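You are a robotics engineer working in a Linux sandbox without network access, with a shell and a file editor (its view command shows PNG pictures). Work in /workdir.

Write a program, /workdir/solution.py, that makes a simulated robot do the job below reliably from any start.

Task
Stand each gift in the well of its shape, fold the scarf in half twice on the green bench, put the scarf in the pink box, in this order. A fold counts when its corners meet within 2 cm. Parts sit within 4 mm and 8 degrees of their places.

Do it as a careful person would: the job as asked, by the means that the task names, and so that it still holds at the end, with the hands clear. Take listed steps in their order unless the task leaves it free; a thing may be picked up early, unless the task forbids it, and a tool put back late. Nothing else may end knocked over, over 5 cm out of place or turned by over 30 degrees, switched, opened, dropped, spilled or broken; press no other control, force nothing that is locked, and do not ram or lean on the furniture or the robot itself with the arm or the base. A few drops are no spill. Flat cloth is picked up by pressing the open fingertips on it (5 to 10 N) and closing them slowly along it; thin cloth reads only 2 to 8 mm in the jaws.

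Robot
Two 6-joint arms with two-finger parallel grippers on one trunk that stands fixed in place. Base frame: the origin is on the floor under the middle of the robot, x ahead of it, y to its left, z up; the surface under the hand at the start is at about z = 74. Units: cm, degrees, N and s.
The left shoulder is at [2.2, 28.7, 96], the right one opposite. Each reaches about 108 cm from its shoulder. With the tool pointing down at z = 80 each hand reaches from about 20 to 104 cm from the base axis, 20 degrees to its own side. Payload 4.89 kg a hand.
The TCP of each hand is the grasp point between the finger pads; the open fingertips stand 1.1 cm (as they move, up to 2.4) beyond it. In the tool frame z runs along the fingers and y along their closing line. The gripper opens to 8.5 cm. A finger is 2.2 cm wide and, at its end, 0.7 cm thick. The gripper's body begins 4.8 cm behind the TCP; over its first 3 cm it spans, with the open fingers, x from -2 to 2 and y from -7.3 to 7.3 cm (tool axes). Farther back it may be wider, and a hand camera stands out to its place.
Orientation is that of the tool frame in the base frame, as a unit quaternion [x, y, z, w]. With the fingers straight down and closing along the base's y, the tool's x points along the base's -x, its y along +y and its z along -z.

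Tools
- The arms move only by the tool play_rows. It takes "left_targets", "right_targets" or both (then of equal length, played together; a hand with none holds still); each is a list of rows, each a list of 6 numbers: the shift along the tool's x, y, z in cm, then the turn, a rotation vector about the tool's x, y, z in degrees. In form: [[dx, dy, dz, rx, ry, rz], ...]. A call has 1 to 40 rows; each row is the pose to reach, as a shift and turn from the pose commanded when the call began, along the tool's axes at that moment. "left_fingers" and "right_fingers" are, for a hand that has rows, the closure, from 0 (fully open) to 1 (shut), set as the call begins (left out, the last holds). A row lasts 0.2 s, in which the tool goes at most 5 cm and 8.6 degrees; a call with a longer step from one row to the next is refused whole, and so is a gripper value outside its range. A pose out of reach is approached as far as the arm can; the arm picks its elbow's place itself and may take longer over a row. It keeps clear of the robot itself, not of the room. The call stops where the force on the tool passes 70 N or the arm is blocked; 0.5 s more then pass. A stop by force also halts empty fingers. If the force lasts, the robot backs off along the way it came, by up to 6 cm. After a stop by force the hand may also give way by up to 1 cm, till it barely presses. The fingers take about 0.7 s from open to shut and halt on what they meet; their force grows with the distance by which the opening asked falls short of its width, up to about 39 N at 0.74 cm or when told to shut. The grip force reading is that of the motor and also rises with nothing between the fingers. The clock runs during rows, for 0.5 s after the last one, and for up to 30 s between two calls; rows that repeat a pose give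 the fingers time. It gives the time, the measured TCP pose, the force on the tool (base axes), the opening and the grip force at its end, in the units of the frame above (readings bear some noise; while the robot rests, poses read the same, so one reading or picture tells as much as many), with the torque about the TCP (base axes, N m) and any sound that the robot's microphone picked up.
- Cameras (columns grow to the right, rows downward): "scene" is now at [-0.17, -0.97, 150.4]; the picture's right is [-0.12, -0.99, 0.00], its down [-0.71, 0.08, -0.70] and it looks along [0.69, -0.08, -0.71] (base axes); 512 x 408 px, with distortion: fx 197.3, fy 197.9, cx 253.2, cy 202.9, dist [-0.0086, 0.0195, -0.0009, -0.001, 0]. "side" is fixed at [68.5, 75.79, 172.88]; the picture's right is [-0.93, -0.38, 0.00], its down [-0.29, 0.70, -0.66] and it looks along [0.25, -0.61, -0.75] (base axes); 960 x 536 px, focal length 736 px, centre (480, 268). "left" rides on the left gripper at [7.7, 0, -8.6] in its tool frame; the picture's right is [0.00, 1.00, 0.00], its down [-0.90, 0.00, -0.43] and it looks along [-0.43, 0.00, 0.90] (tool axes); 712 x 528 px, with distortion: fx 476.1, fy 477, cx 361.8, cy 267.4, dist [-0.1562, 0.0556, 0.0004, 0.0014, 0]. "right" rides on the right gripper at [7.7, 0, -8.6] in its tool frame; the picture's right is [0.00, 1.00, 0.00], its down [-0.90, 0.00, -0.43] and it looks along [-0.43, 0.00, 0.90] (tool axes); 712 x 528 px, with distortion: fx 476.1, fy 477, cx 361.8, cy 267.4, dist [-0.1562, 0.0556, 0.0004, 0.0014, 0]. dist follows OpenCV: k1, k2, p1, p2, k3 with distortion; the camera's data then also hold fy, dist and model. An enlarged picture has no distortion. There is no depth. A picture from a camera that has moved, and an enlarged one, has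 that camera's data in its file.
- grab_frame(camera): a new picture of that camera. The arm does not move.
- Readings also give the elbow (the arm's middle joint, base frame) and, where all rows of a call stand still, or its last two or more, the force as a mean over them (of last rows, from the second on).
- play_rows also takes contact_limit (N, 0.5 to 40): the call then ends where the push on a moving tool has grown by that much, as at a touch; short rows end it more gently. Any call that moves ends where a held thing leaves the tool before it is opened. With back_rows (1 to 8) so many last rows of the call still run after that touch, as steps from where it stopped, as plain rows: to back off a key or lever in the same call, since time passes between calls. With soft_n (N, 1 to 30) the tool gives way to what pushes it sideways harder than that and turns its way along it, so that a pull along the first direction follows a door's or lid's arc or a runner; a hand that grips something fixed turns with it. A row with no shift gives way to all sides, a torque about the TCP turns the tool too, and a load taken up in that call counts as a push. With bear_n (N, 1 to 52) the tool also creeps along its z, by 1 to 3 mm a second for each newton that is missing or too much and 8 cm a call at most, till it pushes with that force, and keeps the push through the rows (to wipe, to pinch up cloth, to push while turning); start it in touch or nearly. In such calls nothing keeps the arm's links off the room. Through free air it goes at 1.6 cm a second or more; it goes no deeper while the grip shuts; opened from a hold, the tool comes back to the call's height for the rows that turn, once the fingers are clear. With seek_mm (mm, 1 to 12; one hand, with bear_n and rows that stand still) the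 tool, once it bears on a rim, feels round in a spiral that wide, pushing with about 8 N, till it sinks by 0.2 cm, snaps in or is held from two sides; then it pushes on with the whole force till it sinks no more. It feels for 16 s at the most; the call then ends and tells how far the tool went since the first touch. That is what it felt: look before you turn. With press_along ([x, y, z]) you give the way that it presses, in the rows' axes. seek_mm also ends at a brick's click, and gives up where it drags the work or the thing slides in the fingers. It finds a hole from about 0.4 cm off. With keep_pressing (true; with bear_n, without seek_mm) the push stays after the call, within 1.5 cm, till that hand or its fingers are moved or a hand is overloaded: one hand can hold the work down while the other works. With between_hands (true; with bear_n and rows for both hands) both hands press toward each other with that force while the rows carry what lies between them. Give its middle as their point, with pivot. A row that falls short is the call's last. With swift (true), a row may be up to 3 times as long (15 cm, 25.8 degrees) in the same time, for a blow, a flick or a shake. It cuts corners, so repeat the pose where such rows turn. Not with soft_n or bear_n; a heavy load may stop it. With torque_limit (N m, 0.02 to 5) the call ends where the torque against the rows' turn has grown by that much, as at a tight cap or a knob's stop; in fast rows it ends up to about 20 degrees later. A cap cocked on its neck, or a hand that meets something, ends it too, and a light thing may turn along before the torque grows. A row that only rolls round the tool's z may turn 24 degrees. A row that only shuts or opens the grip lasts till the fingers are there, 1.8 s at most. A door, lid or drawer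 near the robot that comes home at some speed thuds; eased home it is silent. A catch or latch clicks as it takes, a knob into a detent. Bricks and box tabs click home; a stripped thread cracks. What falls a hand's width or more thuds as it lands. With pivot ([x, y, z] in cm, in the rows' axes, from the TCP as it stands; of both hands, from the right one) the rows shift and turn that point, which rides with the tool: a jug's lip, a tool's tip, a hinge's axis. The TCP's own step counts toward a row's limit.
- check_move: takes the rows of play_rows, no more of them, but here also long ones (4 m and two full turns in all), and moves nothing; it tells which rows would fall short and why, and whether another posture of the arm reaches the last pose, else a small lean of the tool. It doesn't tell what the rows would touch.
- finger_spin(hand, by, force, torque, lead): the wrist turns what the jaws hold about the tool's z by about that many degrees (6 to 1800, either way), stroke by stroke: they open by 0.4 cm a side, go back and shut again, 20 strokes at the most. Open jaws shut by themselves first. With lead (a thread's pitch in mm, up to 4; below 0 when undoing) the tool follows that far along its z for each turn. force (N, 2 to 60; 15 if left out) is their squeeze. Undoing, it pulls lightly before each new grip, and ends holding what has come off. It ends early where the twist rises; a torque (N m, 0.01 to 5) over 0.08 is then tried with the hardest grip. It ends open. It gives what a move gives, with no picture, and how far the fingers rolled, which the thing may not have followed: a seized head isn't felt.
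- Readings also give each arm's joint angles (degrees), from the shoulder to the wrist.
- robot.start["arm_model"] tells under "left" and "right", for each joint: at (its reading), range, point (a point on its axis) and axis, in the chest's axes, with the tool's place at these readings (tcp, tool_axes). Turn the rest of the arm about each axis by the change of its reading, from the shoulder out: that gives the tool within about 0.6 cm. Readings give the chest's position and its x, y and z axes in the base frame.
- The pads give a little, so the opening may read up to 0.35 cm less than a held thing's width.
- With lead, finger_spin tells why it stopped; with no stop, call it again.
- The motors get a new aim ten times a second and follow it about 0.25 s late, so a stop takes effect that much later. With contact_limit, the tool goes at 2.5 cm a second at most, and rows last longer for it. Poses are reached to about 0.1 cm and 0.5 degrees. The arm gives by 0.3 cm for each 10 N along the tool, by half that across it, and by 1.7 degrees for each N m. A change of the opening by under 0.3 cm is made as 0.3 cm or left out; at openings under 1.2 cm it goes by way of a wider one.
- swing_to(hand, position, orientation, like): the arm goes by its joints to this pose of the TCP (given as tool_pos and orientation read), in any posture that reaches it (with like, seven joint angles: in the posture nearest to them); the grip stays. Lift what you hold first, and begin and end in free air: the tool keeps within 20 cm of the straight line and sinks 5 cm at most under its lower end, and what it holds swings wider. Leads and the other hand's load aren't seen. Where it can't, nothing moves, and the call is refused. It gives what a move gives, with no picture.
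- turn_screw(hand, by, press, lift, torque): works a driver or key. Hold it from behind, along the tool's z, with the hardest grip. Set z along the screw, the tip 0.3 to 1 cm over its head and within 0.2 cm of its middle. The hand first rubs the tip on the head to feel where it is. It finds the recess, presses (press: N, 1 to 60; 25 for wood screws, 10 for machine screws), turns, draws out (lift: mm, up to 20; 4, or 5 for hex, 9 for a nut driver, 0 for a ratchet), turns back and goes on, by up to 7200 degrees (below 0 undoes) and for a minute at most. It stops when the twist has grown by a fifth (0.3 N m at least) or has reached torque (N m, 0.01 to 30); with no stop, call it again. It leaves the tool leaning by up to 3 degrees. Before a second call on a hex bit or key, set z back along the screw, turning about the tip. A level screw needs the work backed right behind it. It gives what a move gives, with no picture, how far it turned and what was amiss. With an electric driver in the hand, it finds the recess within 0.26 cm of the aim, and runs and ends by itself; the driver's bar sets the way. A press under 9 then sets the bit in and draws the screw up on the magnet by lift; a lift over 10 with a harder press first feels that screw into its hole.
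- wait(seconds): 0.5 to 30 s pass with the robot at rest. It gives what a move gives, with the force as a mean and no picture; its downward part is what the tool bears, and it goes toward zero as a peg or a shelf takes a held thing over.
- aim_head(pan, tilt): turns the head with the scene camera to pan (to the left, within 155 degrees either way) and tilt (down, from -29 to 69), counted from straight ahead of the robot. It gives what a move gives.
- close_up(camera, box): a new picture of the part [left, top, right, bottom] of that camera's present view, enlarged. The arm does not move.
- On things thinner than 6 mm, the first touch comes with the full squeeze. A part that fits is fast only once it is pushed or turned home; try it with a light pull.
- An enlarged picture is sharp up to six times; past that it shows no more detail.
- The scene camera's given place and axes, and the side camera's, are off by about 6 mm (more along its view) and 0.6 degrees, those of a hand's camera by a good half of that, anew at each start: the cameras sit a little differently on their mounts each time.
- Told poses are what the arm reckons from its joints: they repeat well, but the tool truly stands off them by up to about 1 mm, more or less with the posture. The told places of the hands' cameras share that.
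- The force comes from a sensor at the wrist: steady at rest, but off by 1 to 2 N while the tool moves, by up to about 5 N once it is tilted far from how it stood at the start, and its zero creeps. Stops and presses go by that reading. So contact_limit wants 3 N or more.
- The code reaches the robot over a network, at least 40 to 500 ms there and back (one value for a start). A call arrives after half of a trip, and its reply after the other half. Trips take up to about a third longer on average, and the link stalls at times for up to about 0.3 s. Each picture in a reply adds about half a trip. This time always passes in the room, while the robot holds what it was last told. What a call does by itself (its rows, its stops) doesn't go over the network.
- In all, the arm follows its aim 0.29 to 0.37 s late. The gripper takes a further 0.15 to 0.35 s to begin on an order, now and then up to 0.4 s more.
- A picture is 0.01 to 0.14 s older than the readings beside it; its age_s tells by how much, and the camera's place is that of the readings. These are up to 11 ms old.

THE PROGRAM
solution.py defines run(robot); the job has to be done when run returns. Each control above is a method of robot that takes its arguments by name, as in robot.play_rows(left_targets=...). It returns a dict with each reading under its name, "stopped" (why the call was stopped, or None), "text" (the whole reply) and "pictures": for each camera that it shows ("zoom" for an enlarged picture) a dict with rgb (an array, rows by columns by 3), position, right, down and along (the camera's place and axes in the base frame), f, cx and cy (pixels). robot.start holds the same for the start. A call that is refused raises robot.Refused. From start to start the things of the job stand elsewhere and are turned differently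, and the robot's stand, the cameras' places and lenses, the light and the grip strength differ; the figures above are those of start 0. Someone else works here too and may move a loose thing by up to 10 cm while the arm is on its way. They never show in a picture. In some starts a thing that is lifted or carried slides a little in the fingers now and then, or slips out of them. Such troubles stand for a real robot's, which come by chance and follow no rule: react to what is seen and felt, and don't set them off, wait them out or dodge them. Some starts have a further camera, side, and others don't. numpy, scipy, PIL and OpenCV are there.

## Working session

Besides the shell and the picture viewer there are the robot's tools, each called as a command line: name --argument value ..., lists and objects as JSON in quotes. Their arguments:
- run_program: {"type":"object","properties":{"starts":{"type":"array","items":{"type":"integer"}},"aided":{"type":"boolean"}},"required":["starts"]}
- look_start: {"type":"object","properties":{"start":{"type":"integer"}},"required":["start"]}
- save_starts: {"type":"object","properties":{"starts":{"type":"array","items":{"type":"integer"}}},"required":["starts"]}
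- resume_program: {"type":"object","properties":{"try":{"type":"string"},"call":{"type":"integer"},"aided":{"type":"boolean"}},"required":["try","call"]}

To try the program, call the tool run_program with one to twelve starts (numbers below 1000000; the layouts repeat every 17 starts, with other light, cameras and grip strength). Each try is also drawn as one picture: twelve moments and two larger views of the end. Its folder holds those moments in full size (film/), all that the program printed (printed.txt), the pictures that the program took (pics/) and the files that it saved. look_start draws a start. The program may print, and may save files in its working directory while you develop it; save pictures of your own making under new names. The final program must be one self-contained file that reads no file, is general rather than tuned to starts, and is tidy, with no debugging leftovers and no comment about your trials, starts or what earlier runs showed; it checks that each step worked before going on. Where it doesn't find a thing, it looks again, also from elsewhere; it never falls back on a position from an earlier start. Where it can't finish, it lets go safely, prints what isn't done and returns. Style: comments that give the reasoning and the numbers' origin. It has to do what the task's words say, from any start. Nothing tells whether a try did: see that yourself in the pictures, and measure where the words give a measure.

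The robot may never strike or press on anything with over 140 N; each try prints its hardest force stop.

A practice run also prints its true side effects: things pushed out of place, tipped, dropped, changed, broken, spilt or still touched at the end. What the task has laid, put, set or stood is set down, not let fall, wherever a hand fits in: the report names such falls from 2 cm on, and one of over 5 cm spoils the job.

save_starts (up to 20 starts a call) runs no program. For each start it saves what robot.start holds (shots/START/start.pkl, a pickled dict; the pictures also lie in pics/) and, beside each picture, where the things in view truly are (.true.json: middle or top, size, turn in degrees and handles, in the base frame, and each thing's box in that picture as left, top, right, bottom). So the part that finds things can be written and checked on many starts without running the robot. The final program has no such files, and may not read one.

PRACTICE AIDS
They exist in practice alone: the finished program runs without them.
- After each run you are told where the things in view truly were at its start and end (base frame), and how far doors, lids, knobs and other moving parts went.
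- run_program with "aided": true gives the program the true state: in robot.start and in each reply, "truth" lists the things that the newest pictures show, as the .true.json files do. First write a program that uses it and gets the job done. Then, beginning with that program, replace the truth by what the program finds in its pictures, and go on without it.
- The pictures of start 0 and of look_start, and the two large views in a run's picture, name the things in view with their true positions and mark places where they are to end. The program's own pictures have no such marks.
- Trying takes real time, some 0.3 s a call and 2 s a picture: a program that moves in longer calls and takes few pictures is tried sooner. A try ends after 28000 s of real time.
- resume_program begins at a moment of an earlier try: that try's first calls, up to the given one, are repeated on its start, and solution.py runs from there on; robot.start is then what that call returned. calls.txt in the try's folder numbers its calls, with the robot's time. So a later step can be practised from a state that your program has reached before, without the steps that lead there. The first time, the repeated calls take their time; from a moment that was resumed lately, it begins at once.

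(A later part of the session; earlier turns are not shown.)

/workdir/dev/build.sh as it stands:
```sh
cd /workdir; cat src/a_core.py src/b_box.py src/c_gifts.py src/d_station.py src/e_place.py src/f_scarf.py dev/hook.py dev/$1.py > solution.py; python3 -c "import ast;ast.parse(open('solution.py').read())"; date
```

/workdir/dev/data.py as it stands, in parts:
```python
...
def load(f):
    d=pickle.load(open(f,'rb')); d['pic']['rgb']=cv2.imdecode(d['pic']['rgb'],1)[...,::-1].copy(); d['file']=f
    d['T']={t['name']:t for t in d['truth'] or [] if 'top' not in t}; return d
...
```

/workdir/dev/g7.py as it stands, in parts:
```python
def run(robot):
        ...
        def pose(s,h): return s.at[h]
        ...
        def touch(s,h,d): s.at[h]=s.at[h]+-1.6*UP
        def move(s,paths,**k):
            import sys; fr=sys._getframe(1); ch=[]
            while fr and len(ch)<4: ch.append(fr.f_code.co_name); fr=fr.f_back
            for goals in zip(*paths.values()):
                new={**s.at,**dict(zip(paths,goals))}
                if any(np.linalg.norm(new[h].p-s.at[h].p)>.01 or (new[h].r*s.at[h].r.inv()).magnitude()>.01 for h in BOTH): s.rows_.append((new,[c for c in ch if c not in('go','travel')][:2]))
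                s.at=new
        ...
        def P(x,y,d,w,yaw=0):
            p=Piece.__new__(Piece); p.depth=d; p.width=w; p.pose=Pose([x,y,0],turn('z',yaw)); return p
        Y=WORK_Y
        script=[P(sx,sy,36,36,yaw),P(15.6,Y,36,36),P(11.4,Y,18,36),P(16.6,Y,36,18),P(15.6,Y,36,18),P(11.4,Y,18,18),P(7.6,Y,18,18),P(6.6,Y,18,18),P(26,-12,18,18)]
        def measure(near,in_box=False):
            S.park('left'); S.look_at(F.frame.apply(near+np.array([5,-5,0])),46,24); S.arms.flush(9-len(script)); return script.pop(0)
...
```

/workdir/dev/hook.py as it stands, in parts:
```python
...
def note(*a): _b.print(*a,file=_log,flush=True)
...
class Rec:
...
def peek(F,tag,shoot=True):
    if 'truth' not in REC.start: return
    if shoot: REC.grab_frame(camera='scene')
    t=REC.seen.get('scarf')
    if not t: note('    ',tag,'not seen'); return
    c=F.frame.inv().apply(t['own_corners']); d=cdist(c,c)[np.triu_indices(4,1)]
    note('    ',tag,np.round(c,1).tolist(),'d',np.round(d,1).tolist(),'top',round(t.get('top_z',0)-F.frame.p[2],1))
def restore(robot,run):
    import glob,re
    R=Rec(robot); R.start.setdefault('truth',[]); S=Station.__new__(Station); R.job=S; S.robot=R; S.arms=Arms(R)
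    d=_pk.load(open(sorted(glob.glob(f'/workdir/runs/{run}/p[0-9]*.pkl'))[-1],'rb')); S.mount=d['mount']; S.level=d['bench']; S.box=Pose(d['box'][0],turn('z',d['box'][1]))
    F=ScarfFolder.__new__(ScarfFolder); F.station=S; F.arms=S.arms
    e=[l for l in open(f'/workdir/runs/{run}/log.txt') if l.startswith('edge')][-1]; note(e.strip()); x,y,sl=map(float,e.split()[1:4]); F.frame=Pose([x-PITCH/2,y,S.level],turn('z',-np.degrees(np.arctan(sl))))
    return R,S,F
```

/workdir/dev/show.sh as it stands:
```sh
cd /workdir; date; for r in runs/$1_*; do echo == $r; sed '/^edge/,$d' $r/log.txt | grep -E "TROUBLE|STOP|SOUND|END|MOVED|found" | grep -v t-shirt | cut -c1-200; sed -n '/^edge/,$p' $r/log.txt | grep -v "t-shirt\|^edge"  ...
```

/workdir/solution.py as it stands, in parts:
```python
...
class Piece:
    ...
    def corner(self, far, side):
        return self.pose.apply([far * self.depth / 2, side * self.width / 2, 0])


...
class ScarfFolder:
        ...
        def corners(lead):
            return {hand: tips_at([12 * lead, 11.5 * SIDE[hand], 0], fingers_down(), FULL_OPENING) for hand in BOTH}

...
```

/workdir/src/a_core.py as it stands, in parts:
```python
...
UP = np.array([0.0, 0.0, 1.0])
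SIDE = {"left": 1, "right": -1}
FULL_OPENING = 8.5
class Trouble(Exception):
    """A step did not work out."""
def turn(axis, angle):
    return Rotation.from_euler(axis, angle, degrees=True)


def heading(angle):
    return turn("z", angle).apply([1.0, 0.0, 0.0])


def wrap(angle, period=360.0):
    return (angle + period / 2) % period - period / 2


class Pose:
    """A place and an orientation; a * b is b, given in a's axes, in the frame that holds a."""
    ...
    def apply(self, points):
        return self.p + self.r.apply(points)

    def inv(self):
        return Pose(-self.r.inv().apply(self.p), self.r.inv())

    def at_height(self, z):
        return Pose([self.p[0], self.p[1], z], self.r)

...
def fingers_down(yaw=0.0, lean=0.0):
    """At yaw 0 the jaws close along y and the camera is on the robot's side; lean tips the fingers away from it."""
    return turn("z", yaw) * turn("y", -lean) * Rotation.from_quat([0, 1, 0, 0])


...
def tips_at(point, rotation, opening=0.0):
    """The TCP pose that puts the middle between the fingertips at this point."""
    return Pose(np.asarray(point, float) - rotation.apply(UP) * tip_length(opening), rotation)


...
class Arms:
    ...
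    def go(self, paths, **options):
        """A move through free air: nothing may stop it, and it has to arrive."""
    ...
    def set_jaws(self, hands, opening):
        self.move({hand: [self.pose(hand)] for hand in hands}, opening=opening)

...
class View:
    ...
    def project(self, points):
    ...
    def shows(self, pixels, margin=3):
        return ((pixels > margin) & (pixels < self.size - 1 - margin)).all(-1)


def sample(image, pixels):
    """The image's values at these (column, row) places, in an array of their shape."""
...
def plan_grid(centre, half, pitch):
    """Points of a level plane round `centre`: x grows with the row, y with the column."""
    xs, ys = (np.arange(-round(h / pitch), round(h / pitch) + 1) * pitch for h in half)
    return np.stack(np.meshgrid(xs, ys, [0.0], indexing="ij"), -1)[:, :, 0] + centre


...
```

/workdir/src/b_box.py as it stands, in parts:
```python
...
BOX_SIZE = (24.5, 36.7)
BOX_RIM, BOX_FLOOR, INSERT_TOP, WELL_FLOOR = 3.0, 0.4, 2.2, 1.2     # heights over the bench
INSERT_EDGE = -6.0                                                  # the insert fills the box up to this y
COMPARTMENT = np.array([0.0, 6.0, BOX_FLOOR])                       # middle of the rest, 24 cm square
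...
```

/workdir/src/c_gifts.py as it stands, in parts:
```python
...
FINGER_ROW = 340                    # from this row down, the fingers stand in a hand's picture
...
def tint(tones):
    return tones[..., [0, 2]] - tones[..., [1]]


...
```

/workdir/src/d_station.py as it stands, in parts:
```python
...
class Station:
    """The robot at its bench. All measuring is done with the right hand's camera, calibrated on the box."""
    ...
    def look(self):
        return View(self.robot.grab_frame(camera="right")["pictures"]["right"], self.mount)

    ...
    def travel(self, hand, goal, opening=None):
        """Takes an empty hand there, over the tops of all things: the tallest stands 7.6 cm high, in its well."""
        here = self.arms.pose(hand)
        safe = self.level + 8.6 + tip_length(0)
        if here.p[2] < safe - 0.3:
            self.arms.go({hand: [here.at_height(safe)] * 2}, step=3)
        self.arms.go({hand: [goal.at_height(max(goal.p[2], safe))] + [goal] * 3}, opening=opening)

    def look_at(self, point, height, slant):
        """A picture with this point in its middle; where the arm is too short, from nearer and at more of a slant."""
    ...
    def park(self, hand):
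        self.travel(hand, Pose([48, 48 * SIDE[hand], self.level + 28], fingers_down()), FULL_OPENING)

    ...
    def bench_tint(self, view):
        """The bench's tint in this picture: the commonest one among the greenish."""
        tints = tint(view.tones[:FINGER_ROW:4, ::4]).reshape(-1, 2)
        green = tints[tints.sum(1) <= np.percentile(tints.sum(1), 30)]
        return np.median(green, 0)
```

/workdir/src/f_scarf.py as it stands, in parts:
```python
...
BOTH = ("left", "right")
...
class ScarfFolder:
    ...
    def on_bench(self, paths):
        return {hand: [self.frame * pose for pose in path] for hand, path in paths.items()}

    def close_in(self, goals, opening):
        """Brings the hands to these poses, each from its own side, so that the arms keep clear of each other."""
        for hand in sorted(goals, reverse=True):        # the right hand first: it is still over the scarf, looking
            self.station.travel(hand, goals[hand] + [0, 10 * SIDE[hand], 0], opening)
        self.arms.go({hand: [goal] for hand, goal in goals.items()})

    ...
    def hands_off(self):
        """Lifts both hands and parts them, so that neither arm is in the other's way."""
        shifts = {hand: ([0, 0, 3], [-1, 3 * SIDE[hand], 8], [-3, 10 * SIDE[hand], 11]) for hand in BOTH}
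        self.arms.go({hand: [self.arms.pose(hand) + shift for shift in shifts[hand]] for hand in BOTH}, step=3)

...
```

run_program --starts '[1701,1706]' --aided true

```text
start 1701: the program ran to its end; ended at 385 s after 225 calls; force stops 0; side effects: none; picture: runs/032_start1701/film.png
truly, at the start (base frame, cm): ring box middle [62.0, -3.7, 75.5], turned 144.0 degrees; scent bottle middle [60.1, -14.9, 76.2], turned -123.0 degrees; pill box middle [65.7, -15.8, 75.2], turned 114.0 degrees; lipstick case middle [64.2, -24.0, 77.2], turned 21.0 degrees; scarf ring middle [66.7, -38.5, 75.2], turned -24.0 degrees; brooch box middle [78.7, -48.4, 75.4], turned -71.0 degrees; locket box middle [63.7, -32.2, 75.3], turned -20.0 degrees; scarf middle [78.0, 26.6, 74.1], its own corners [[57.7, 41.4, 74.0], [62.6, 6.6, 74.0], [98.3, 11.5, 74.0], [93.3, 46.6, 74.0]], 100% lying open; green bench top [92.7, -12.5, 74.0], turned -90.0 degrees; pink box top [84.0, -12.5, 74.4], turned -90.0 degrees; pink box middle [84.0, -18.5, 75.5], turned -90.0 degrees; ink pad lid middle [35.0, -66.3, 79.4], turned to -0.0 degrees (shut 0.0, open 175.0)
truly, at the end (base frame, cm): ring box middle [92.7, -27.8, 76.7], turned -179.0 degrees; scent bottle middle [89.8, -33.2, 77.3], turned 90.0 degrees; pill box middle [86.8, -27.8, 76.4], turned 114.0 degrees; lipstick case middle [84.0, -33.2, 78.4], turned 0.0 degrees; scarf ring middle [81.1, -27.8, 76.4], turned -23.0 degrees; brooch box middle [78.2, -33.1, 76.5], turned -150.0 degrees; locket box middle [75.3, -27.7, 76.5], turned -90.0 degrees; scarf middle [73.3, 22.5, 74.1], its own corners [[55.2, 39.8, 73.8], [56.9, 4.8, 73.6], [91.4, 4.7, 74.0], [90.8, 40.7, 74.0]], 100% lying open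; green bench top [92.7, -12.5, 74.0], turned -90.0 degrees; pink box top [84.0, -12.5, 74.4], turned -90.0 degrees; folded teal t-shirt middle [78.6, 67.9, 79.2], turned -91.0 degrees; folded teal t-shirt middle [79.4, 67.3, 77.1], turned -89.0 degrees; folded teal t-shirt middle [79.2, 67.7, 75.0], turned -89.0 degrees
truly, parts that move: ink pad lid turns from 0 (shut) to 175 (open) degrees: -0 at the start, -0 to -0 on the way, -0 at the end

start 1706: the program ran to its end; ended at 429 s after 269 calls; force stops 0; side effects: scarf is still touched; picture: runs/032_start1706/film.png
truly, at the start (base frame, cm): ring box middle [65.3, -10.7, 75.5], turned 174.0 degrees; scent bottle middle [70.2, -31.9, 76.2], turned -101.0 degrees; pill box middle [67.3, 0.8, 75.2], turned -22.0 degrees; lipstick case middle [85.9, -52.0, 77.2], turned -56.0 degrees; scarf ring middle [71.1, -17.8, 75.2], turned -174.0 degrees; brooch box middle [69.2, -24.6, 75.4], turned -159.0 degrees; locket box middle [71.6, -12.8, 75.3], turned 158.0 degrees; scarf middle [90.9, 19.1, 74.1], its own corners [[72.3, 36.0, 74.0], [73.5, 0.8, 74.0], [109.5, 2.0, 74.0], [108.2, 37.4, 74.0]], 100% lying open; green bench top [97.8, -17.5, 74.0], turned -90.0 degrees; pink box top [89.0, -17.5, 74.4], turned -90.0 degrees; pink box middle [89.0, -23.5, 75.5], turned -90.0 degrees
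truly, at the end (base frame, cm): ring box middle [97.7, -32.8, 76.7], turned -180.0 degrees; scent bottle middle [94.8, -38.2, 77.3], turned 90.0 degrees; pill box middle [91.9, -32.8, 76.4], turned -21.0 degrees; lipstick case middle [89.0, -38.3, 78.4], turned -90.0 degrees; scarf ring middle [86.2, -32.9, 76.4], turned 157.0 degrees; brooch box middle [83.2, -38.3, 76.5], turned 90.0 degrees; locket box middle [80.3, -32.8, 76.5], turned 90.0 degrees; scarf middle [78.1, 17.2, 74.1], its own corners [[95.6, 9.8, 75.8], [60.3, 9.4, 74.1], [60.5, 8.3, 73.7], [95.4, 10.2, 74.0]], 50% lying open; green bench top [97.8, -17.5, 74.0], turned -90.0 degrees; pink box top [89.0, -17.5, 74.4], turned -90.0 degrees
```

```bash
sh /workdir/dev/show.sh 032
```

```text
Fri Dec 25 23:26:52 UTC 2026
== runs/032_start1701
END 314.2 []
  piece [20.76 26.64] 8.5 37.95 35.49 views 2
     true [[0.2, 41.5, 0.0], [5.1, 6.7, 0.0], [40.8, 11.6, 0.0], [35.8, 46.7, 0.0]] d [35.1, 50.4, 36.0, 36.0, 50.4, 35.5] top 1.5
  slid None [([2.0, 1.1, 4.8], ([ 0.11,  0.04, -0.04])), ([2.3, 1.0, 4.0], ([ 0.05, -0.06, -0.03]))]
  piece [17.12 22.62] 0.0 33.9 36.0 views 2
     true [[-1.8, 40.1, -0.3], [-0.7, 5.0, 0.0], [34.2, 4.6, 0.0], [34.0, 40.6, 0.0]] d [35.1, 50.6, 35.8, 34.9, 49.7, 36.0] top 0.9
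  hem [(0.13, [-0.9, -0.2, 1.3]), (0.0, [1.7, -1.2, 0.9])]
TROUBLE the jaws did not catch the hem 224
== runs/032_start1706
END 296.1 []
  piece [28.89 24.21] 2.2 37.14 35.46 views 2
     true [[9.8, 41.1, 0.0], [11.0, 5.9, 0.0], [47.0, 7.1, 0.0], [45.7, 42.5, 0.0]] d [35.2, 50.4, 35.9, 36.0, 50.4, 35.4] top 1.5
  slid None [([1.7, -0.3, 2.7], ([ 0.09,  0.02, -0.02])), ([2.3, 1.0, 4.5], ([ 0.08, -0.01, -0.01]))]
  piece [16.75 22.4 ] 0.0 33.15 35.85 views 2
     true [[-2.3, 40.3, -0.7], [-2.4, 4.5, -0.8], [33.5, 4.4, 0.0], [33.4, 40.4, 0.0]] d [35.8, 50.7, 35.7, 35.9, 50.7, 36.0] top 0.5
  hem [(0.16, [0.6, 1.0, -0.3]), (0.16, [1.3, 2.4, -0.7])]
     gripped [[-1.7, 40.3, -0.1], [-1.9, 4.5, 0.1], [33.2, 4.4, 0.0], [33.0, 40.4, 0.0]] d [35.8, 50.1, 34.7, 35.1, 50.1, 36.0] top 0.4
  far hem 20.28663731543939 ((20.21163731543939), (0.0))
     top [[4.3, 40.5, 14.5], [4.2, 4.3, 14.7], [20.3, 4.3, 0.0], [20.3, 40.3, 0.0]] d [36.2, 42.2, 21.6, 21.8, 42.1, 36.0] top 14.9
  held [0.16, 0.16]
  piece [11.8 22.4] 0.0 17.55 37.05 views 1
     true [[19.2, 39.8, 2.0], [19.7, 4.5, 0.5], [20.4, 4.3, 0.0], [20.4, 40.3, 0.0]] d [35.3, 35.6, 2.4, 0.9, 35.8, 36.0] top 2.0
FOLD 1 380.3 243
  slid None [([0.7, 2.1, 4.3], ([ 0.07,  0.01, -0.05])), ([1.9, -1.2, 4.2], ([ 0.  , -0.05, -0.06]))]
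  piece [17.5  22.61] 0.5 34.79 18.02 views 2
     true [[33.1, 14.9, 1.9], [-2.2, 14.5, 0.0], [-2.0, 13.4, -0.4], [32.9, 15.3, 0.0]] d [35.4, 35.2, 2.0, 1.2, 35.1, 35.0] top 1.9
TROUBLE the right hand met no surface 268
```

```bash
cd /workdir && python3 -c "
import cv2,numpy as np,glob,pickle
a=sorted(glob.glob('runs/032_start1701/pics/*_right.png'))[-2:]; b=sorted(glob.glob('runs/032_start1706/pics/*_right.png'))
ims=[cv2.imread(n) for n in a+[b[-3],b[-2]]]
cv2.imwrite('v/a.png',np.vstack([np.hstack(ims[:2]),np.hstack(ims[2:])]))
d=pickle.load(open(sorted(glob.glob(f'runs/032_start1706/p[0-9]*.pkl'))[-1],'rb'))
print(d['last']['text'])
"; tail -12 runs/032_start1706/calls.txt
```

```text
clock: 428.1
left_tool_pos: [89.39, 17.63, 75.1]
left_orientation: [0.705, 0.709, 0.0, 0.0]
left_wrist_force: [0.0, -0.2, 0.6]
left_ft_torque: [0.05, 0.0, 0.02]
left_grip_width: 8.53
left_grasp_force: 0.1
left_joint angles: [7.4, 66.7, 0.0, 43.3, 110.1, 90.0, -82.1]
left_elbow: [44.57, 36.29, 112.8]
right_tool_pos: [69.35, 17.4, 76.06]
right_orientation: [-0.008, 1.0, 0.0, -0.002]
right_wrist_force: [0.2, 0.5, 0.0]
right_ft_torque: [-0.06, 0.03, -0.01]
right_grip_width: 8.48
right_grasp_force: 0.1
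right_joint angles: [34.2, 66.1, 0.0, 43.1, 109.1, 89.9, 33.3]
right_elbow: [37.7, -19.6, 113.21]
right joints allow a turn about the tool's z of: [140.0, -200.0]
chest position: [0.01, 0.02, 96.0]
chest axes: [[1.0, 0.0, 0.0], [0.0, 1.0, 0.0], [0.0, 0.0, 1.0]]
head pan, tilt: [0.3, 38.7]
258 410.7 s check_move
259 411.0 s check_move
260 411.2 s check_move
261 413.2 s play_rows
262 413.5 s grab_frame
263 416.7 s play_rows
264 420.5 s play_rows
265 422.0 s play_rows
266 423.2 s play_rows
267 425.5 s play_rows
268 428.1 s play_rows
269 428.3 s grab_frame
```

View /workdir/v/a.png

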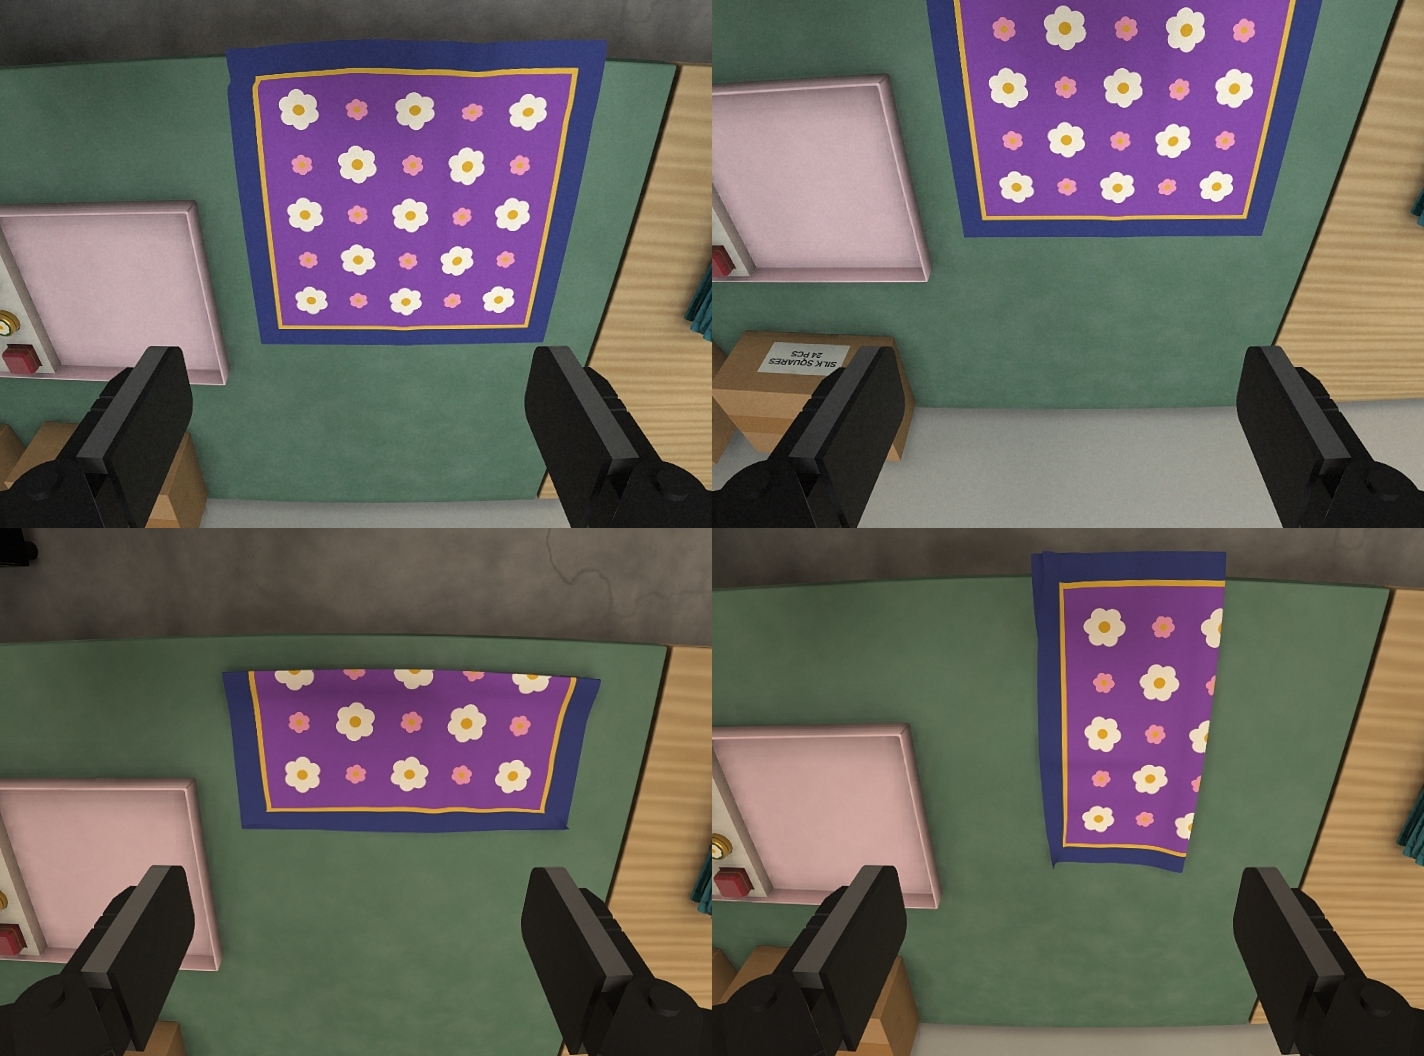

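```bash
cd /workdir && cat > dev/g6.py <<'EOF'
def run(robot):
    R=Rec(robot); S=Station(R); R.job=S; A=S.arms
    F=ScarfFolder.__new__(ScarfFolder); F.station=S; F.arms=A; F.frame=Pose([62.55,-5.1,74])
    S.park('left'); S.look_at(np.array([95,15,74.]),46,24)
    ends = {hand: Pose(r=turn("z",-90))*tips_at([0, 10 * SIDE[hand], 0], fingers_down(45 - 45 * SIDE[hand]), FULL_OPENING) for hand in BOTH}
    P=Pose([16.85,22.6,0],turn('z',.5))
    def say(t): note(t,[A.pose(h).p for h in BOTH],[l for l in A.now['text'].split('\n') if 'reach' in l or 'stop' in l])
    F.close_in({h:F.frame*P*g+10*UP for h,g in ends.items()},FULL_OPENING); say('in')
    A.go(F.on_bench({h:[P*g+1.6*UP]*2 for h,g in ends.items()})); say('down')
    for h in BOTH:
        A.move({h:[A.pose(h)+-2.5*UP]},step=.3,contact_limit=3.5); say(h)
    F.hands_off(); say('off')
EOF
sh dev/build.sh g6
```

```text
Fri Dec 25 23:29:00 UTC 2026
```

run_program --starts '[1706]' --aided true

```text
start 1706: the program crashed; ended at 17 s after 10 calls; force stops 0; side effects: none; picture: runs/033_start1706/film.png
truly, at the start (base frame, cm): ring box middle [65.3, -10.7, 75.5], turned 174.0 degrees; scent bottle middle [70.2, -31.9, 76.2], turned -101.0 degrees; pill box middle [67.3, 0.8, 75.2], turned -22.0 degrees; lipstick case middle [85.9, -52.0, 77.2], turned -56.0 degrees; scarf ring middle [71.1, -17.8, 75.2], turned -174.0 degrees; brooch box middle [69.2, -24.6, 75.4], turned -159.0 degrees; locket box middle [71.6, -12.8, 75.3], turned 158.0 degrees; scarf middle [90.9, 19.1, 74.1], its own corners [[72.3, 36.0, 74.0], [73.5, 0.8, 74.0], [109.5, 2.0, 74.0], [108.2, 37.4, 74.0]], 100% lying open; green bench top [97.8, -17.5, 74.0], turned -90.0 degrees; pink box top [89.0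, -17.5, 74.4], turned -90.0 degrees; pink box middle [89.0, -23.5, 75.5], turned -90.0 degrees
truly, at the end (base frame, cm): ring box middle [65.3, -10.7, 75.5], turned 174.0 degrees; scent bottle middle [70.2, -31.9, 76.2], turned -101.0 degrees; pill box middle [67.3, 0.8, 75.2], turned -22.0 degrees; lipstick case middle [85.9, -52.0, 77.2], turned -56.0 degrees; scarf ring middle [71.1, -17.8, 75.2], turned -174.0 degrees; brooch box middle [69.2, -24.6, 75.4], turned -159.0 degrees; locket box middle [71.6, -12.8, 75.3], turned 158.0 degrees; scarf middle [90.9, 19.1, 74.1], its own corners [[72.3, 36.0, 74.0], [73.5, 0.8, 74.0], [109.5, 2.0, 74.0], [108.2, 37.4, 74.0]], 100% lying open; green bench top [97.8, -17.5, 74.0], turned -90.0 degrees; pink box top [89.0, -17.5, 74.4], turned -90.0 degrees
Traceback (most recent call last):
  File "solution.py", line 1135, in run
    A.go(F.on_bench({h:[P*g+1.6*UP]*2 for h,g in ends.items()})); say('down')
    ~~~~^^^^^^^^^^^^^^^^^^^^^^^^^^^^^^^^^^^^^^^^^^^^^^^^^^^^^^^^
  File "solution.py", line 146, in go
    raise Trouble(f"the {hand} hand did not get to {np.round(path[-1].p)}")
<run_path>.Trouble: the left hand did not get to [89. 18. 77.]
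```

```bash
cd /workdir; cat runs/033_*/log.txt | cut -c1-530
```

```text
in [array([89.41, 17.62, 85.06]), array([69.32, 17.44, 85.11])] []
```

```bash
cd /workdir && cat > src/f_scarf.py <<'EOF'


# ---------------------------------------------------------------- steps 2 and 3: the scarf
# A pinch from above gathers the cloth and crumples its corners. So the hem to be lifted is first slid out over the
# bench's front edge, where the jaws can take it flat, by its two faces.
# Poses are in the bench's frame: its origin is on that edge, x leads in over the bench, y to the left.

BOTH = ("left", "right")
SCARF = 36.0            # its side, measured in pictures
OVERHANG = 2.4          # so much of it stands out over the edge; it droops by 0.7 cm then, and hangs down from 4 cm on
WORK_Y = 22.5           # turned about its middle, the folded scarf sweeps 20 cm round it and has to clear the box
CELL = 0.15             # of the plan views


class Piece:
    """The scarf as it lies: the smallest rectangle round it, and its two near corners."""

    def __init__(self, points):
        (x, y), sides, angle = cv2.minAreaRect(points[:, :2].astype(np.float32))
        sides = np.add(sides, CELL)             # the points are the middles of cells
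        self.depth, self.width = sides if abs(wrap(angle, 180)) < 45 else sides[::-1]
        self.pose = Pose([x, y, 0], turn("z", wrap(angle, 90)))
        # Ripples bend the hems, so each corner is taken from the 4 cm of hem on either side of it.
        local = self.pose.inv().apply(points)
        self.corners = {}
        for hand, side in SIDE.items():
            inward = np.c_[local[:, 0] + self.depth / 2, self.width / 2 - side * local[:, 1]]
            x, y = (np.median([inward[np.abs(inward[:, 1 - axis] - at) < 0.3, axis].min(initial=9) for at in (1.8, 2.6, 3.4)])
                    for axis in (0, 1))
            self.corners[hand] = self.pose.apply([x - CELL / 2 - self.depth / 2, side * (self.width / 2 - y + CELL / 2), 0])
        across = self.corners["left"] - self.corners["right"]
        self.hem = Pose(self.corners["right"] + across / 2, turn("z", -np.degrees(np.arctan2(across[0], across[1]))))

    def measures(self, depth, width):
        """Corners that miss each other by 2 cm make a fold 1 cm too deep, or 2 cm too wide."""
        return abs(self.depth - depth) < 1.2 and abs(self.width - width) < 2.0


def jaws_ahead(hand, pitch, toe=0.0):
    """One finger over the other, pitched up from straight down; the camera is outside, the tips toed in."""
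    return turn("y", -pitch) * turn("x", -SIDE[hand] * toe) * fingers_down(-90 * SIDE[hand])


def pressing(x, y, yaw, lean=0.0):
    """The open fingertips on the cloth at this place."""
    return tips_at([x, y, 0], fingers_down(yaw, lean), FULL_OPENING)


def largest_patch(mask):
    count, labels, stats, _ = cv2.connectedComponentsWithStats(mask.astype(np.uint8))
    return labels == 1 + stats[1:, cv2.CC_STAT_AREA].argmax() if count > 1 else np.zeros(mask.shape, bool)


def border(grid, inside, shown, y):
    """The straight line on which `inside` begins, going down the grid's rows: its x at this y, and its slope."""
    rows, columns = inside.argmax(0), np.arange(inside.shape[1])
    ends = grid[rows, columns][(rows > 0) & shown[rows - 1, columns]]
    if len(ends) > len(columns) / 2:
        slope, x = theilslopes(ends[:, 0], ends[:, 1] - y, method="joint")[:2]
        if np.median(np.abs(x + slope * (ends[:, 1] - y) - ends[:, 0])) < 0.2:
            return x - (grid[1, 0, 0] - grid[0, 0, 0]) / 2, slope
    return None


class ScarfFolder:
    def __init__(self, station):
        self.station, self.arms = station, station.arms
        self.frame = self.find_edge()

    # ---- looking

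    def plan_tints(self, view, grid):
        """The tints at these points against the bench's, and which of the points the picture shows."""
        pixels = view.project(grid)
        tints = tint(sample(view.tones, pixels)) - self.station.bench_tint(view)
        return cv2.GaussianBlur(tints.astype(np.float32), (0, 0), 1), view.shows(pixels) & (pixels[..., 1] < FINGER_ROW)

    def blue_at(self, view, grid):
        """Which of these points of the bench's frame have the scarf's tint, and which the picture shows."""
        tints, shown = self.plan_tints(view, self.frame.apply(grid.reshape(-1, 3)).reshape(grid.shape))
        return shown & (tints[..., 1] > 0.42), shown        # its border and ground have 0.8, white and pink under 0.3

    def find_edge(self):
        """The bench's frame: on the line where the green ends before the box, abreast of the box's left wall."""
        box = self.station.box
        y = box.apply([0, BOX_SIZE[1] / 2, 0])[1]
        for ahead in (-20, -28, -14):
            place = box.p + [ahead, 8, 0]
            grid = plan_grid(place + [-5, 0, 0], (12, 16), CELL)
            tints, shown = self.plan_tints(self.station.look_at(place, 36, 0), grid)
            line = border(grid, largest_patch(shown & (np.linalg.norm(tints, axis=-1) < 0.13)), shown, y)
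            if line:
                note("edge", line[0] + CELL / 2, y, line[1])
                return Pose([line[0], y, self.station.level], turn("z", -np.degrees(np.arctan(line[1]))))
        raise Trouble("the bench's front edge was not found")

    def far_hem(self, x, ys):
        """From over the half-made fold: where the far hem, expected at x, truly lies abreast of each hand."""
        grid = plan_grid(np.array([x, ys["right"] + 4.5, 0.1]), (4, 4.5), CELL / 3)[::-1]
        line = border(grid, *self.blue_at(self.station.look(), grid), ys["right"])
        note("  far hem", x, line)
        x, slope = line or (x, 0.0)
        return {hand: x + np.clip(slope * (y - ys["right"]), -1, 1) for hand, y in ys.items()}

    def measure(self, near, height=0.1):
        """Looks at the scarf, from more places if need be, till all of its outline has been seen."""
        self.station.park("left")
        grid = plan_grid(np.array([30.0, 10.0, height]), (37.5, 45), CELL)
        box = self.frame.inv() * self.station.box
        known = grid[..., 1] < box.apply([0, INSERT_EDGE - 1, 0])[1]        # the gifts' colours are kept out
        blue = np.zeros(known.shape, bool)
        elsewhere = [np.array([x, y, 0.0]) for x, y in ((15, 25), (40, 25), (10, -10), (45, -10))]
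        for _ in range(5):
            seen_blue, shown = self.blue_at(self.station.look_at(self.frame.apply(near + np.array([5, -5, 0])), 46, 24), grid)
            blue |= seen_blue & ~known
            known |= shown
            patch = cv2.morphologyEx(blue.astype(np.uint8), cv2.MORPH_OPEN, np.ones((3, 3)))
            patch = largest_patch(cv2.morphologyEx(patch, cv2.MORPH_CLOSE, np.ones((11, 11))))   # bridges the stripe
            unseen = (cv2.dilate(patch.astype(np.uint8), np.ones((7, 7))) > 0) & ~known
            if patch.sum() * CELL ** 2 < 40:
                near = elsewhere.pop(0) if elsewhere else near
            elif unseen.any():
                near = np.median(grid[unseen], 0)
            else:
                piece = Piece(grid[patch])
                note("  piece", piece.pose.p[:2], round(piece.pose.yaw, 1), round(piece.depth, 2), round(piece.width, 2), "near", piece.corners["left"][:2], piece.corners["right"][:2], "views", _ + 1)
                peek(self, "true", False)
                return piece
        raise Trouble("the scarf was not found")

    # ---- sliding it over the bench

    def on_bench(self, paths):
        return {hand: [self.frame * pose for pose in path] for hand, path in paths.items()}

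    def close_in(self, goals, opening):
        """Brings the hands to these poses, each from its own side, so that the arms keep clear of each other."""
        for hand in sorted(goals, reverse=True):        # the right hand first: it is still over the scarf, looking
            self.station.travel(hand, goals[hand] + [0, 10 * SIDE[hand], 0], opening)
        self.arms.go({hand: [goal] * 2 for hand, goal in goals.items()})

    def hands_off(self):
        """Lifts both hands and parts them again."""
        shifts = {hand: ([0, 0, 3], [-1, 3 * SIDE[hand], 8], [-3, 10 * SIDE[hand], 11]) for hand in BOTH}
        self.arms.go({hand: [self.arms.pose(hand) + shift for shift in shifts[hand]] for hand in BOTH}, step=3)

    def slide(self, grips, way, spread=0.0):
        """Presses the open fingertips on the scarf and takes it along `way`, a list of its poses.

        `grips` are the hands' poses in the scarf's own frame; `spread` moves them apart to draw it smooth.
        """
        self.close_in({hand: self.frame * way[0] * grip + 10 * UP for hand, grip in grips.items()}, FULL_OPENING)
        self.arms.go(self.on_bench({hand: [way[0] * grip + 1.6 * UP] * 2 for hand, grip in grips.items()}), step=3)
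        paths = {}
        for hand, grip in grips.items():
            self.arms.touch(hand, 3.0)
            grip = grip.at_height(self.arms.pose(hand).p[2] - self.frame.p[2]) + [0, SIDE[hand] * spread, 0]
            paths[hand] = [pose * grip for pose in way[1:]]
        stopped = self.arms.move(self.on_bench(paths), step=1.5, bear_n=4)
        note("  slid", stopped, [(self.arms.now[h + "_wrist_force"], self.arms.pose(h).p - (self.frame * paths[h][-1]).p) for h in paths])
        self.hands_off()

    def line_up(self, piece, grips, spread=0.0):
        """Slides the scarf till its near corners stand out over the edge. Returns how it lies then.

        `grips(outward)` gives the hands' poses from the middle of the near hem.
        """
        goal = Pose([-OVERHANG, WORK_Y, 0])
        for attempt in range(5):
            if all(abs(corner[0] + OVERHANG) < 0.5 for corner in piece.corners.values()) and abs(piece.hem.p[1] - WORK_Y) < 2:
                if attempt or not spread:
                    return piece
            self.slide(grips(piece.hem.p[0] > -OVERHANG - 1), [piece.hem, goal], spread)
            piece = self.measure(goal.p + [piece.depth / 2, 0, 0])
        raise Trouble("the scarf could not be lined up with the bench's edge")

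    def quarter_turn(self, piece, grips, xs):
        """Turns the piece clockwise till its right side hangs over the edge; its middle passes through `xs` meanwhile."""
        shares = np.linspace(0, 1, 11)
        xs = np.interp(shares, np.linspace(0, 1, len(xs) + 2), [piece.pose.p[0], *xs, piece.width / 2 - OVERHANG])
        ys = np.interp(shares, [0, 0.3], [piece.pose.p[1], WORK_Y])
        self.slide(grips, [Pose([x, y, 0], turn("z", piece.pose.yaw * (1 - share) - 90 * share))
                           for x, y, share in zip(xs, ys, shares)])
        turned = {hand: Pose([piece.width / 2, 0, 0], turn("z", -90)) * grip for hand, grip in grips.items()}
        return self.measure(np.array([piece.width / 2, WORK_Y, 0])), lambda outward: turned

    # ---- lifting it

    def take_hem(self, spots, rotation):
        """Shuts each hand on the overhanging cloth, its fingertips at its spot. Tells whether all caught it.

        `rotation(hand, pitch)` is how the hand is turned.
        """
        def at(back, up, pitch):
            return {hand: self.frame * tips_at(spot + [-back, 0, up], rotation(hand, pitch)) for hand, spot in spots.items()}

        self.close_in(at(1, 14, 25), 7.25)
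        # At 56 degrees the lower finger comes up under the drooping hem; at more, the left wrist may meet the trunk.
        self.arms.go({hand: [pose] * 2 for hand, pose in at(0.5, 3, 49).items()})
        self.arms.go({hand: [pose] * 2 for hand, pose in at(0, 0, 56).items()}, step=1.5)
        for opening in (2.5, 0.0):
            self.arms.move({hand: [self.arms.pose(hand)] * 4 for hand in spots}, opening=opening)
        note("  hem", [(self.arms.opening(h), self.arms.now[h + "_wrist_force"], self.arms.pose(h).p - at(0, 0, 56)[h].p) for h in spots])
        peek(self, "gripped")
        if all(0.06 < self.arms.opening(hand) < 1.0 for hand in spots):         # cloth reads 0.15, nothing 0
            return True
        self.arms.set_jaws(spots, 7.25)
        self.arms.go({hand: [at(0.5, 3, 49)[hand], at(1, 14, 25)[hand] + [0, 10 * SIDE[hand], 0]] for hand in spots})
        return False

    def bring_to_grip(self, piece, grips, spread, spots, rotation):
        """Lines the piece up and takes its hem at `spots(piece)`; where the jaws miss it, looks and tries again."""
        for _ in range(3):
            piece = self.line_up(piece, grips, spread)
            if self.take_hem(spots(piece), rotation):
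                return spots(piece)
            piece = self.measure(piece.pose.p)
        raise Trouble("the jaws did not catch the scarf's hem")

    def fold(self, piece, grips, spread, bite, toe):
        """Lays the near corners on the far ones. `bite` is how much of them goes into the jaws."""
        def inside_corners(piece):
            return {hand: np.array([min(x + bite, -0.5), y - 1.6 * SIDE[hand], -0.1]) for hand, (x, y, _) in piece.corners.items()}

        spots = self.bring_to_grip(piece, grips, spread, inside_corners, lambda hand, pitch: jaws_ahead(hand, pitch, toe))
        ys = {hand: spots[hand][1] + 0.15 * SIDE[hand] for hand in BOTH}        # just enough to keep the hem straight

        def at(hand, x, z, pitch):
            return self.frame * tips_at([x, ys[hand], z], jaws_ahead(hand, pitch, toe))

        # Drawn out taut, the scarf slides toward the robot till its middle lies some 2.3 cm in from the edge.
        out = (-12.5, 6.5)
        expected = SCARF - bite - np.hypot(*out) - 0.25         # the last is its sag
        self.arms.go({hand: [at(hand, -3.2, 1.2, 42)] + [at(hand, *out, 18)] * 2 for hand in BOTH}, step=1.5)
        # The way over, from the crease: x, z and pitch. Rising, the cloth is slack, so as not to drag the lower half;
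        # coming down it is nearly taut, as slack would curl the corners up.
        rise = ((-13.3, 8.0, 18), (-9.1, 11.6, 18), (-3.8, 13.7, 18), (2.1, 14.0, 16), (2.1, 14.0, 16))
        fall = ((8.2, 12.4, 10), (13.2, 8.9, 5), (16.3, 4.2, 0), (17.4, 0.9, -5), (17.4, 0.9, -5))
        self.arms.go({hand: [at(hand, expected - SCARF / 2 + x, z, pitch) for x, z, pitch in rise] for hand in BOTH}, step=2)
        far = self.far_hem(expected, ys)
        peek(self, "top", False)
        self.arms.go({hand: [at(hand, far[hand] - SCARF / 2 + x, z, pitch) for x, z, pitch in fall] for hand in BOTH}, step=2)
        peek(self, "over")
        self.arms.move({hand: [self.arms.pose(hand)] * 4 for hand in BOTH}, opening=FULL_OPENING)
        self.hands_off()
        return self.measure(np.array([11, WORK_Y, 0]))

    # ---- the three steps

    def first_fold(self):
        def grips(outward):         # cloth that is pushed ahead of the fingers ripples, so they hold its leading side
            return {hand: pressing(4.5 if outward else SCARF - 4.5, 11.5 * SIDE[hand], 0) for hand in BOTH}

        piece = self.fold(self.measure(np.array([18.0, 25.0, 0.0])), grips, 0.45, 1.35, 0)
        if not piece.measures(SCARF / 2, SCARF):
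            raise Trouble("the corners of the first fold do not meet")
        return piece

    def second_fold(self, piece):
        # After the turn the hands stand one behind the other, and in the fold only 15 cm apart: they lean apart.
        ends = {"left": pressing(0, 11, 0, 12), "right": pressing(0, -11, 90, 12)}
        piece = self.fold(*self.quarter_turn(piece, ends, (16.3, 18.4, 18.8, 18.0)), 0, 1.6, 15)
        if not piece.measures(SCARF / 2, SCARF / 2):
            raise Trouble("the corners of the second fold do not meet")
        return piece

    def pack(self, piece):
        """Takes all four layers near their open corner and lays the scarf in the box, far corner first."""
        grips = {"left": tips_at([0, 6.0, 0], turn("x", -22) * fingers_down(-75), FULL_OPENING), "right": pressing(0, -4.4, 90, 22)}
        piece, grips = self.quarter_turn(piece, grips, (11.8, 10.6, 9.0))
        note("TURNED", self.arms.now["clock"], self.station.robot.n)
        start = self.bring_to_grip(piece, grips, 0, lambda piece: {"right": np.array([-0.4, piece.corners["right"][1] + 3.2, 0.1])},
                                   lambda hand, pitch: jaws_ahead("left", pitch))["right"]

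        # Hanging from there, the scarf runs away from the fingers at 32 degrees to its side. It is bent about the
        # level line across that way, so that it neither twists nor fans out.
        def hung(point, bend, yaw=0):
            bent = Rotation.from_rotvec(bend * heading(32 + 90), degrees=True) * jaws_ahead("left", 90)
            return tips_at(point, turn("z", yaw) * bent)

        lift = [hung(start + along * heading(32) + up * UP, bend)
                for along, up, bend in ((0.5, 4, 40), (4.5, 12, 70), (7, 19, 85), (7, 24, 85))]
        self.arms.go(self.on_bench({"right": lift}), step=2)
        peek(self, "hang")
        box, end = self.station.box, COMPARTMENT + [4.3, -6.5, 0]
        lay = [box * hung(end + along * heading(32 + 90) + up * UP, bend, 90)
               for along, up, bend in ((28, 24, 85), (26, 20, 85), (19, 16, 80), (12, 10, 75), (5, 4.5, 70))]
        last = [box * tips_at(end + shift, turn("z", 90) * jaws_ahead("left", pitch))
                for shift, pitch in (([0, 0, 1.6], 22), ([0, -1.5, 5], 20), ([0, -2, 14], 10))]
        self.arms.go({"right": lay[:2]}, step=2.5, swing=6)
        self.arms.go({"right": lay[2:] + last[:1]}, step=1.5)
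        peek(self, "laid")
        self.arms.move({"right": last[:1] * 4}, opening=3.8)
        self.arms.go({"right": last[1:]}, step=2)
        return self.measure(self.frame.inv().apply(box.apply(COMPARTMENT)), BOX_FLOOR + 0.3)

    def run(self):
        piece = self.first_fold()
        note("FOLD 1", self.arms.now["clock"], self.station.robot.n)
        piece = self.second_fold(piece)
        note("FOLD 2", self.arms.now["clock"], self.station.robot.n)
        self.pack(piece)
        note("DONE", self.arms.now["clock"])
EOF
sed -i 's/x-PITCH\/2/x-CELL\/2/' dev/hook.py
python3 - <<'EOF'
s=open('/workdir/dev/g7.py').read()
s=s.replace("p.pose=Pose([x,y,0],turn('z',yaw)); return p","p.pose=Pose([x,y,0],turn('z',yaw)); p.hem=p.pose*Pose([-d/2,0,0]); p.corners={h:p.hem.apply([0,SIDE[h]*w/2,0]) for h in BOTH}; return p").replace("def measure(near,in_box=False)","def measure(near,height=0)")
open('/workdir/dev/g7.py','w').write(s)
EOF
sh dev/build.sh g7
```

```text
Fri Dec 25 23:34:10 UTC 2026
```

run_program --starts '[2]' --aided true

```text
start 2: the program ran to its end; ended at 42 s after 121 calls; force stops 0; side effects: none; picture: runs/034_start2/film.png
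truly, at the start (base frame, cm): ring box middle [65.0, -48.8, 75.5], turned -170.0 degrees; scent bottle middle [80.0, -67.4, 76.2], turned -59.0 degrees; pill box middle [66.0, -25.0, 75.2], turned -168.0 degrees; lipstick case middle [61.2, -33.4, 77.2], turned 146.0 degrees; scarf ring middle [66.1, -18.8, 75.2], turned -141.0 degrees; brooch box middle [64.8, -70.1, 75.4], turned -99.0 degrees; locket box middle [67.5, -59.5, 75.3], turned 179.0 degrees; scarf middle [82.0, 6.3, 74.1], its own corners [[61.7, 21.1, 74.0], [66.6, -13.7, 74.0], [102.3, -8.7, 74.0], [97.3, 26.4, 74.0]], 100% lying open; green bench top [92.7, -32.5, 74.0], turned -90.0 degrees; pink box top [84.0, -32.5, 74.4], turned -90.0 degrees; pink box middle [84.0, -38.5, 75.5], turned -90.0 degrees
truly, at the end (base frame, cm): ring box middle [65.0, -48.8, 75.5], turned -170.0 degrees; scent bottle middle [80.0, -67.4, 76.2], turned -59.0 degrees; pill box middle [66.0, -25.0, 75.2], turned -168.0 degrees; lipstick case middle [61.2, -33.4, 77.2], turned 146.0 degrees; scarf ring middle [66.1, -18.8, 75.2], turned -141.0 degrees; brooch box middle [64.8, -70.1, 75.4], turned -99.0 degrees; locket box middle [67.5, -59.5, 75.3], turned 179.0 degrees; scarf middle [82.0, 6.3, 74.1], its own corners [[61.7, 21.1, 74.0], [66.6, -13.7, 74.0], [102.3, -8.7, 74.0], [97.3, 26.4, 74.0]], 100% lying open; green bench top [92.7, -32.5, 74.0], turned -90.0 degrees; pink box top [84.0, -32.5, 74.4], turned -90.0 degrees; folded teal t-shirt middle [78.6, 48.0, 79.2], turned -91.0 degrees; folded teal t-shirt middle [79.3, 47.4, 77.1], turned -89.0 degrees; folded teal t-shirt middle [79.2, 47.7, 75.0], turned -89.0 degrees
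```

```bash
cd /workdir; cat runs/034_start2/log.txt | cut -c1-330
```

```text
84 0
84 0
84 -10
84 -20
89 -5
89 -15
```

```bash
cd /workdir && sh dev/build.sh g3
```

```text
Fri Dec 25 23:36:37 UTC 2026
```

run_program --starts '[1718,1723]' --aided true

```text
start 1718: the program ran to its end; ended at 369 s after 211 calls; force stops 0; side effects: none; picture: runs/035_start1718/film.png
truly, at the start (base frame, cm): ring box middle [62.0, -3.7, 75.5], turned 144.0 degrees; scent bottle middle [60.1, -14.9, 76.2], turned -123.0 degrees; pill box middle [65.7, -15.8, 75.2], turned 114.0 degrees; lipstick case middle [64.2, -24.0, 77.2], turned 21.0 degrees; scarf ring middle [66.7, -38.5, 75.2], turned -24.0 degrees; brooch box middle [78.7, -48.4, 75.4], turned -71.0 degrees; locket box middle [63.7, -32.2, 75.3], turned -20.0 degrees; scarf middle [78.0, 26.6, 74.1], its own corners [[57.7, 41.4, 74.0], [62.6, 6.6, 74.0], [98.3, 11.5, 74.0], [93.3, 46.6, 74.0]], 100% lying open; green bench top [92.7, -12.5, 74.0], turned -90.0 degrees; pink box top [84.0, -12.5, 74.4], turned -90.0 degrees; pink box middle [84.0, -18.5, 75.5], turned -90.0 degrees
truly, at the end (base frame, cm): ring box middle [92.7, -27.8, 76.7], turned -180.0 degrees; scent bottle middle [89.8, -33.1, 77.3], turned -90.0 degrees; pill box middle [86.9, -27.9, 76.4], turned 113.0 degrees; lipstick case middle [84.0, -33.2, 78.4], turned 0.0 degrees; scarf ring middle [81.1, -27.8, 76.4], turned -23.0 degrees; brooch box middle [78.1, -33.2, 76.5], turned 30.0 degrees; locket box middle [75.3, -27.8, 76.5], turned 91.0 degrees; scarf middle [73.2, 22.5, 74.0], its own corners [[55.3, 40.4, 73.4], [55.3, 4.6, 73.4], [91.1, 4.5, 74.0], [91.2, 40.4, 74.0]], 100% lying open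; green bench top [92.7, -12.5, 74.0], turned -90.0 degrees; pink box top [84.0, -12.5, 74.4], turned -90.0 degrees; folded teal t-shirt middle [78.6, 67.9, 79.2], turned -91.0 degrees; folded teal t-shirt middle [79.4, 67.3, 77.1], turned -89.0 degrees
truly, parts that move: ink pad lid turns from 0 (shut) to 175 (open) degrees: -0 at the start, -0 to -0 on the way, -0 at the end

start 1723: the program ran to its end; ended at 525 s after 335 calls; force stops 0; side effects: none; picture: runs/035_start1723/film.png
truly, at the start (base frame, cm): ring box middle [65.3, -10.7, 75.5], turned 174.0 degrees; scent bottle middle [70.2, -31.9, 76.2], turned -101.0 degrees; pill box middle [67.3, 0.8, 75.2], turned -22.0 degrees; lipstick case middle [85.9, -52.0, 77.2], turned -56.0 degrees; scarf ring middle [71.1, -17.8, 75.2], turned -174.0 degrees; brooch box middle [69.2, -24.6, 75.4], turned -159.0 degrees; locket box middle [71.6, -12.8, 75.3], turned 158.0 degrees; scarf middle [90.9, 19.1, 74.1], its own corners [[72.3, 36.0, 74.0], [73.5, 0.8, 74.0], [109.5, 2.0, 74.0], [108.2, 37.4, 74.0]], 100% lying open; green bench top [97.8, -17.5, 74.0], turned -90.0 degrees; pink box top [89.0, -17.5, 74.4], turned -90.0 degrees; folded teal t-shirt middle [83.6, 63.0, 79.2], turned -91.0 degrees; folded teal t-shirt middle [84.3, 62.4, 77.1], turned -89.0 degrees; pink box middle [89.0, -23.5, 75.5], turned -90.0 degrees; folded teal t-shirt middle [84.2, 62.7, 75.0], turned -89.0 degrees
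truly, at the end (base frame, cm): ring box middle [97.6, -32.8, 76.7], turned -179.0 degrees; scent bottle middle [94.9, -38.2, 77.3], turned 90.0 degrees; pill box middle [91.9, -32.9, 76.4], turned -22.0 degrees; lipstick case middle [89.0, -38.2, 78.4], turned -90.0 degrees; scarf ring middle [86.0, -32.9, 76.4], turned 142.0 degrees; brooch box middle [83.2, -38.2, 76.5], turned 91.0 degrees; locket box middle [80.3, -32.8, 76.5], turned 90.0 degrees; scarf middle [85.9, -16.1, 75.8], its own corners [[95.0, -25.0, 74.8], [95.6, -26.4, 75.4], [95.9, -25.3, 76.4], [70.5, -9.2, 75.6]], 26% lying open; green bench top [97.8, -17.5, 74.0], turned -90.0 degrees; pink box top [89.0, -17.5, 74.4], turned -90.0 degrees; pink box middle [89.0, -23.5, 75.5], turned -90.0 degrees; folded teal t-shirt middle [83.6, 63.0, 79.2], turned -91.0 degrees
```

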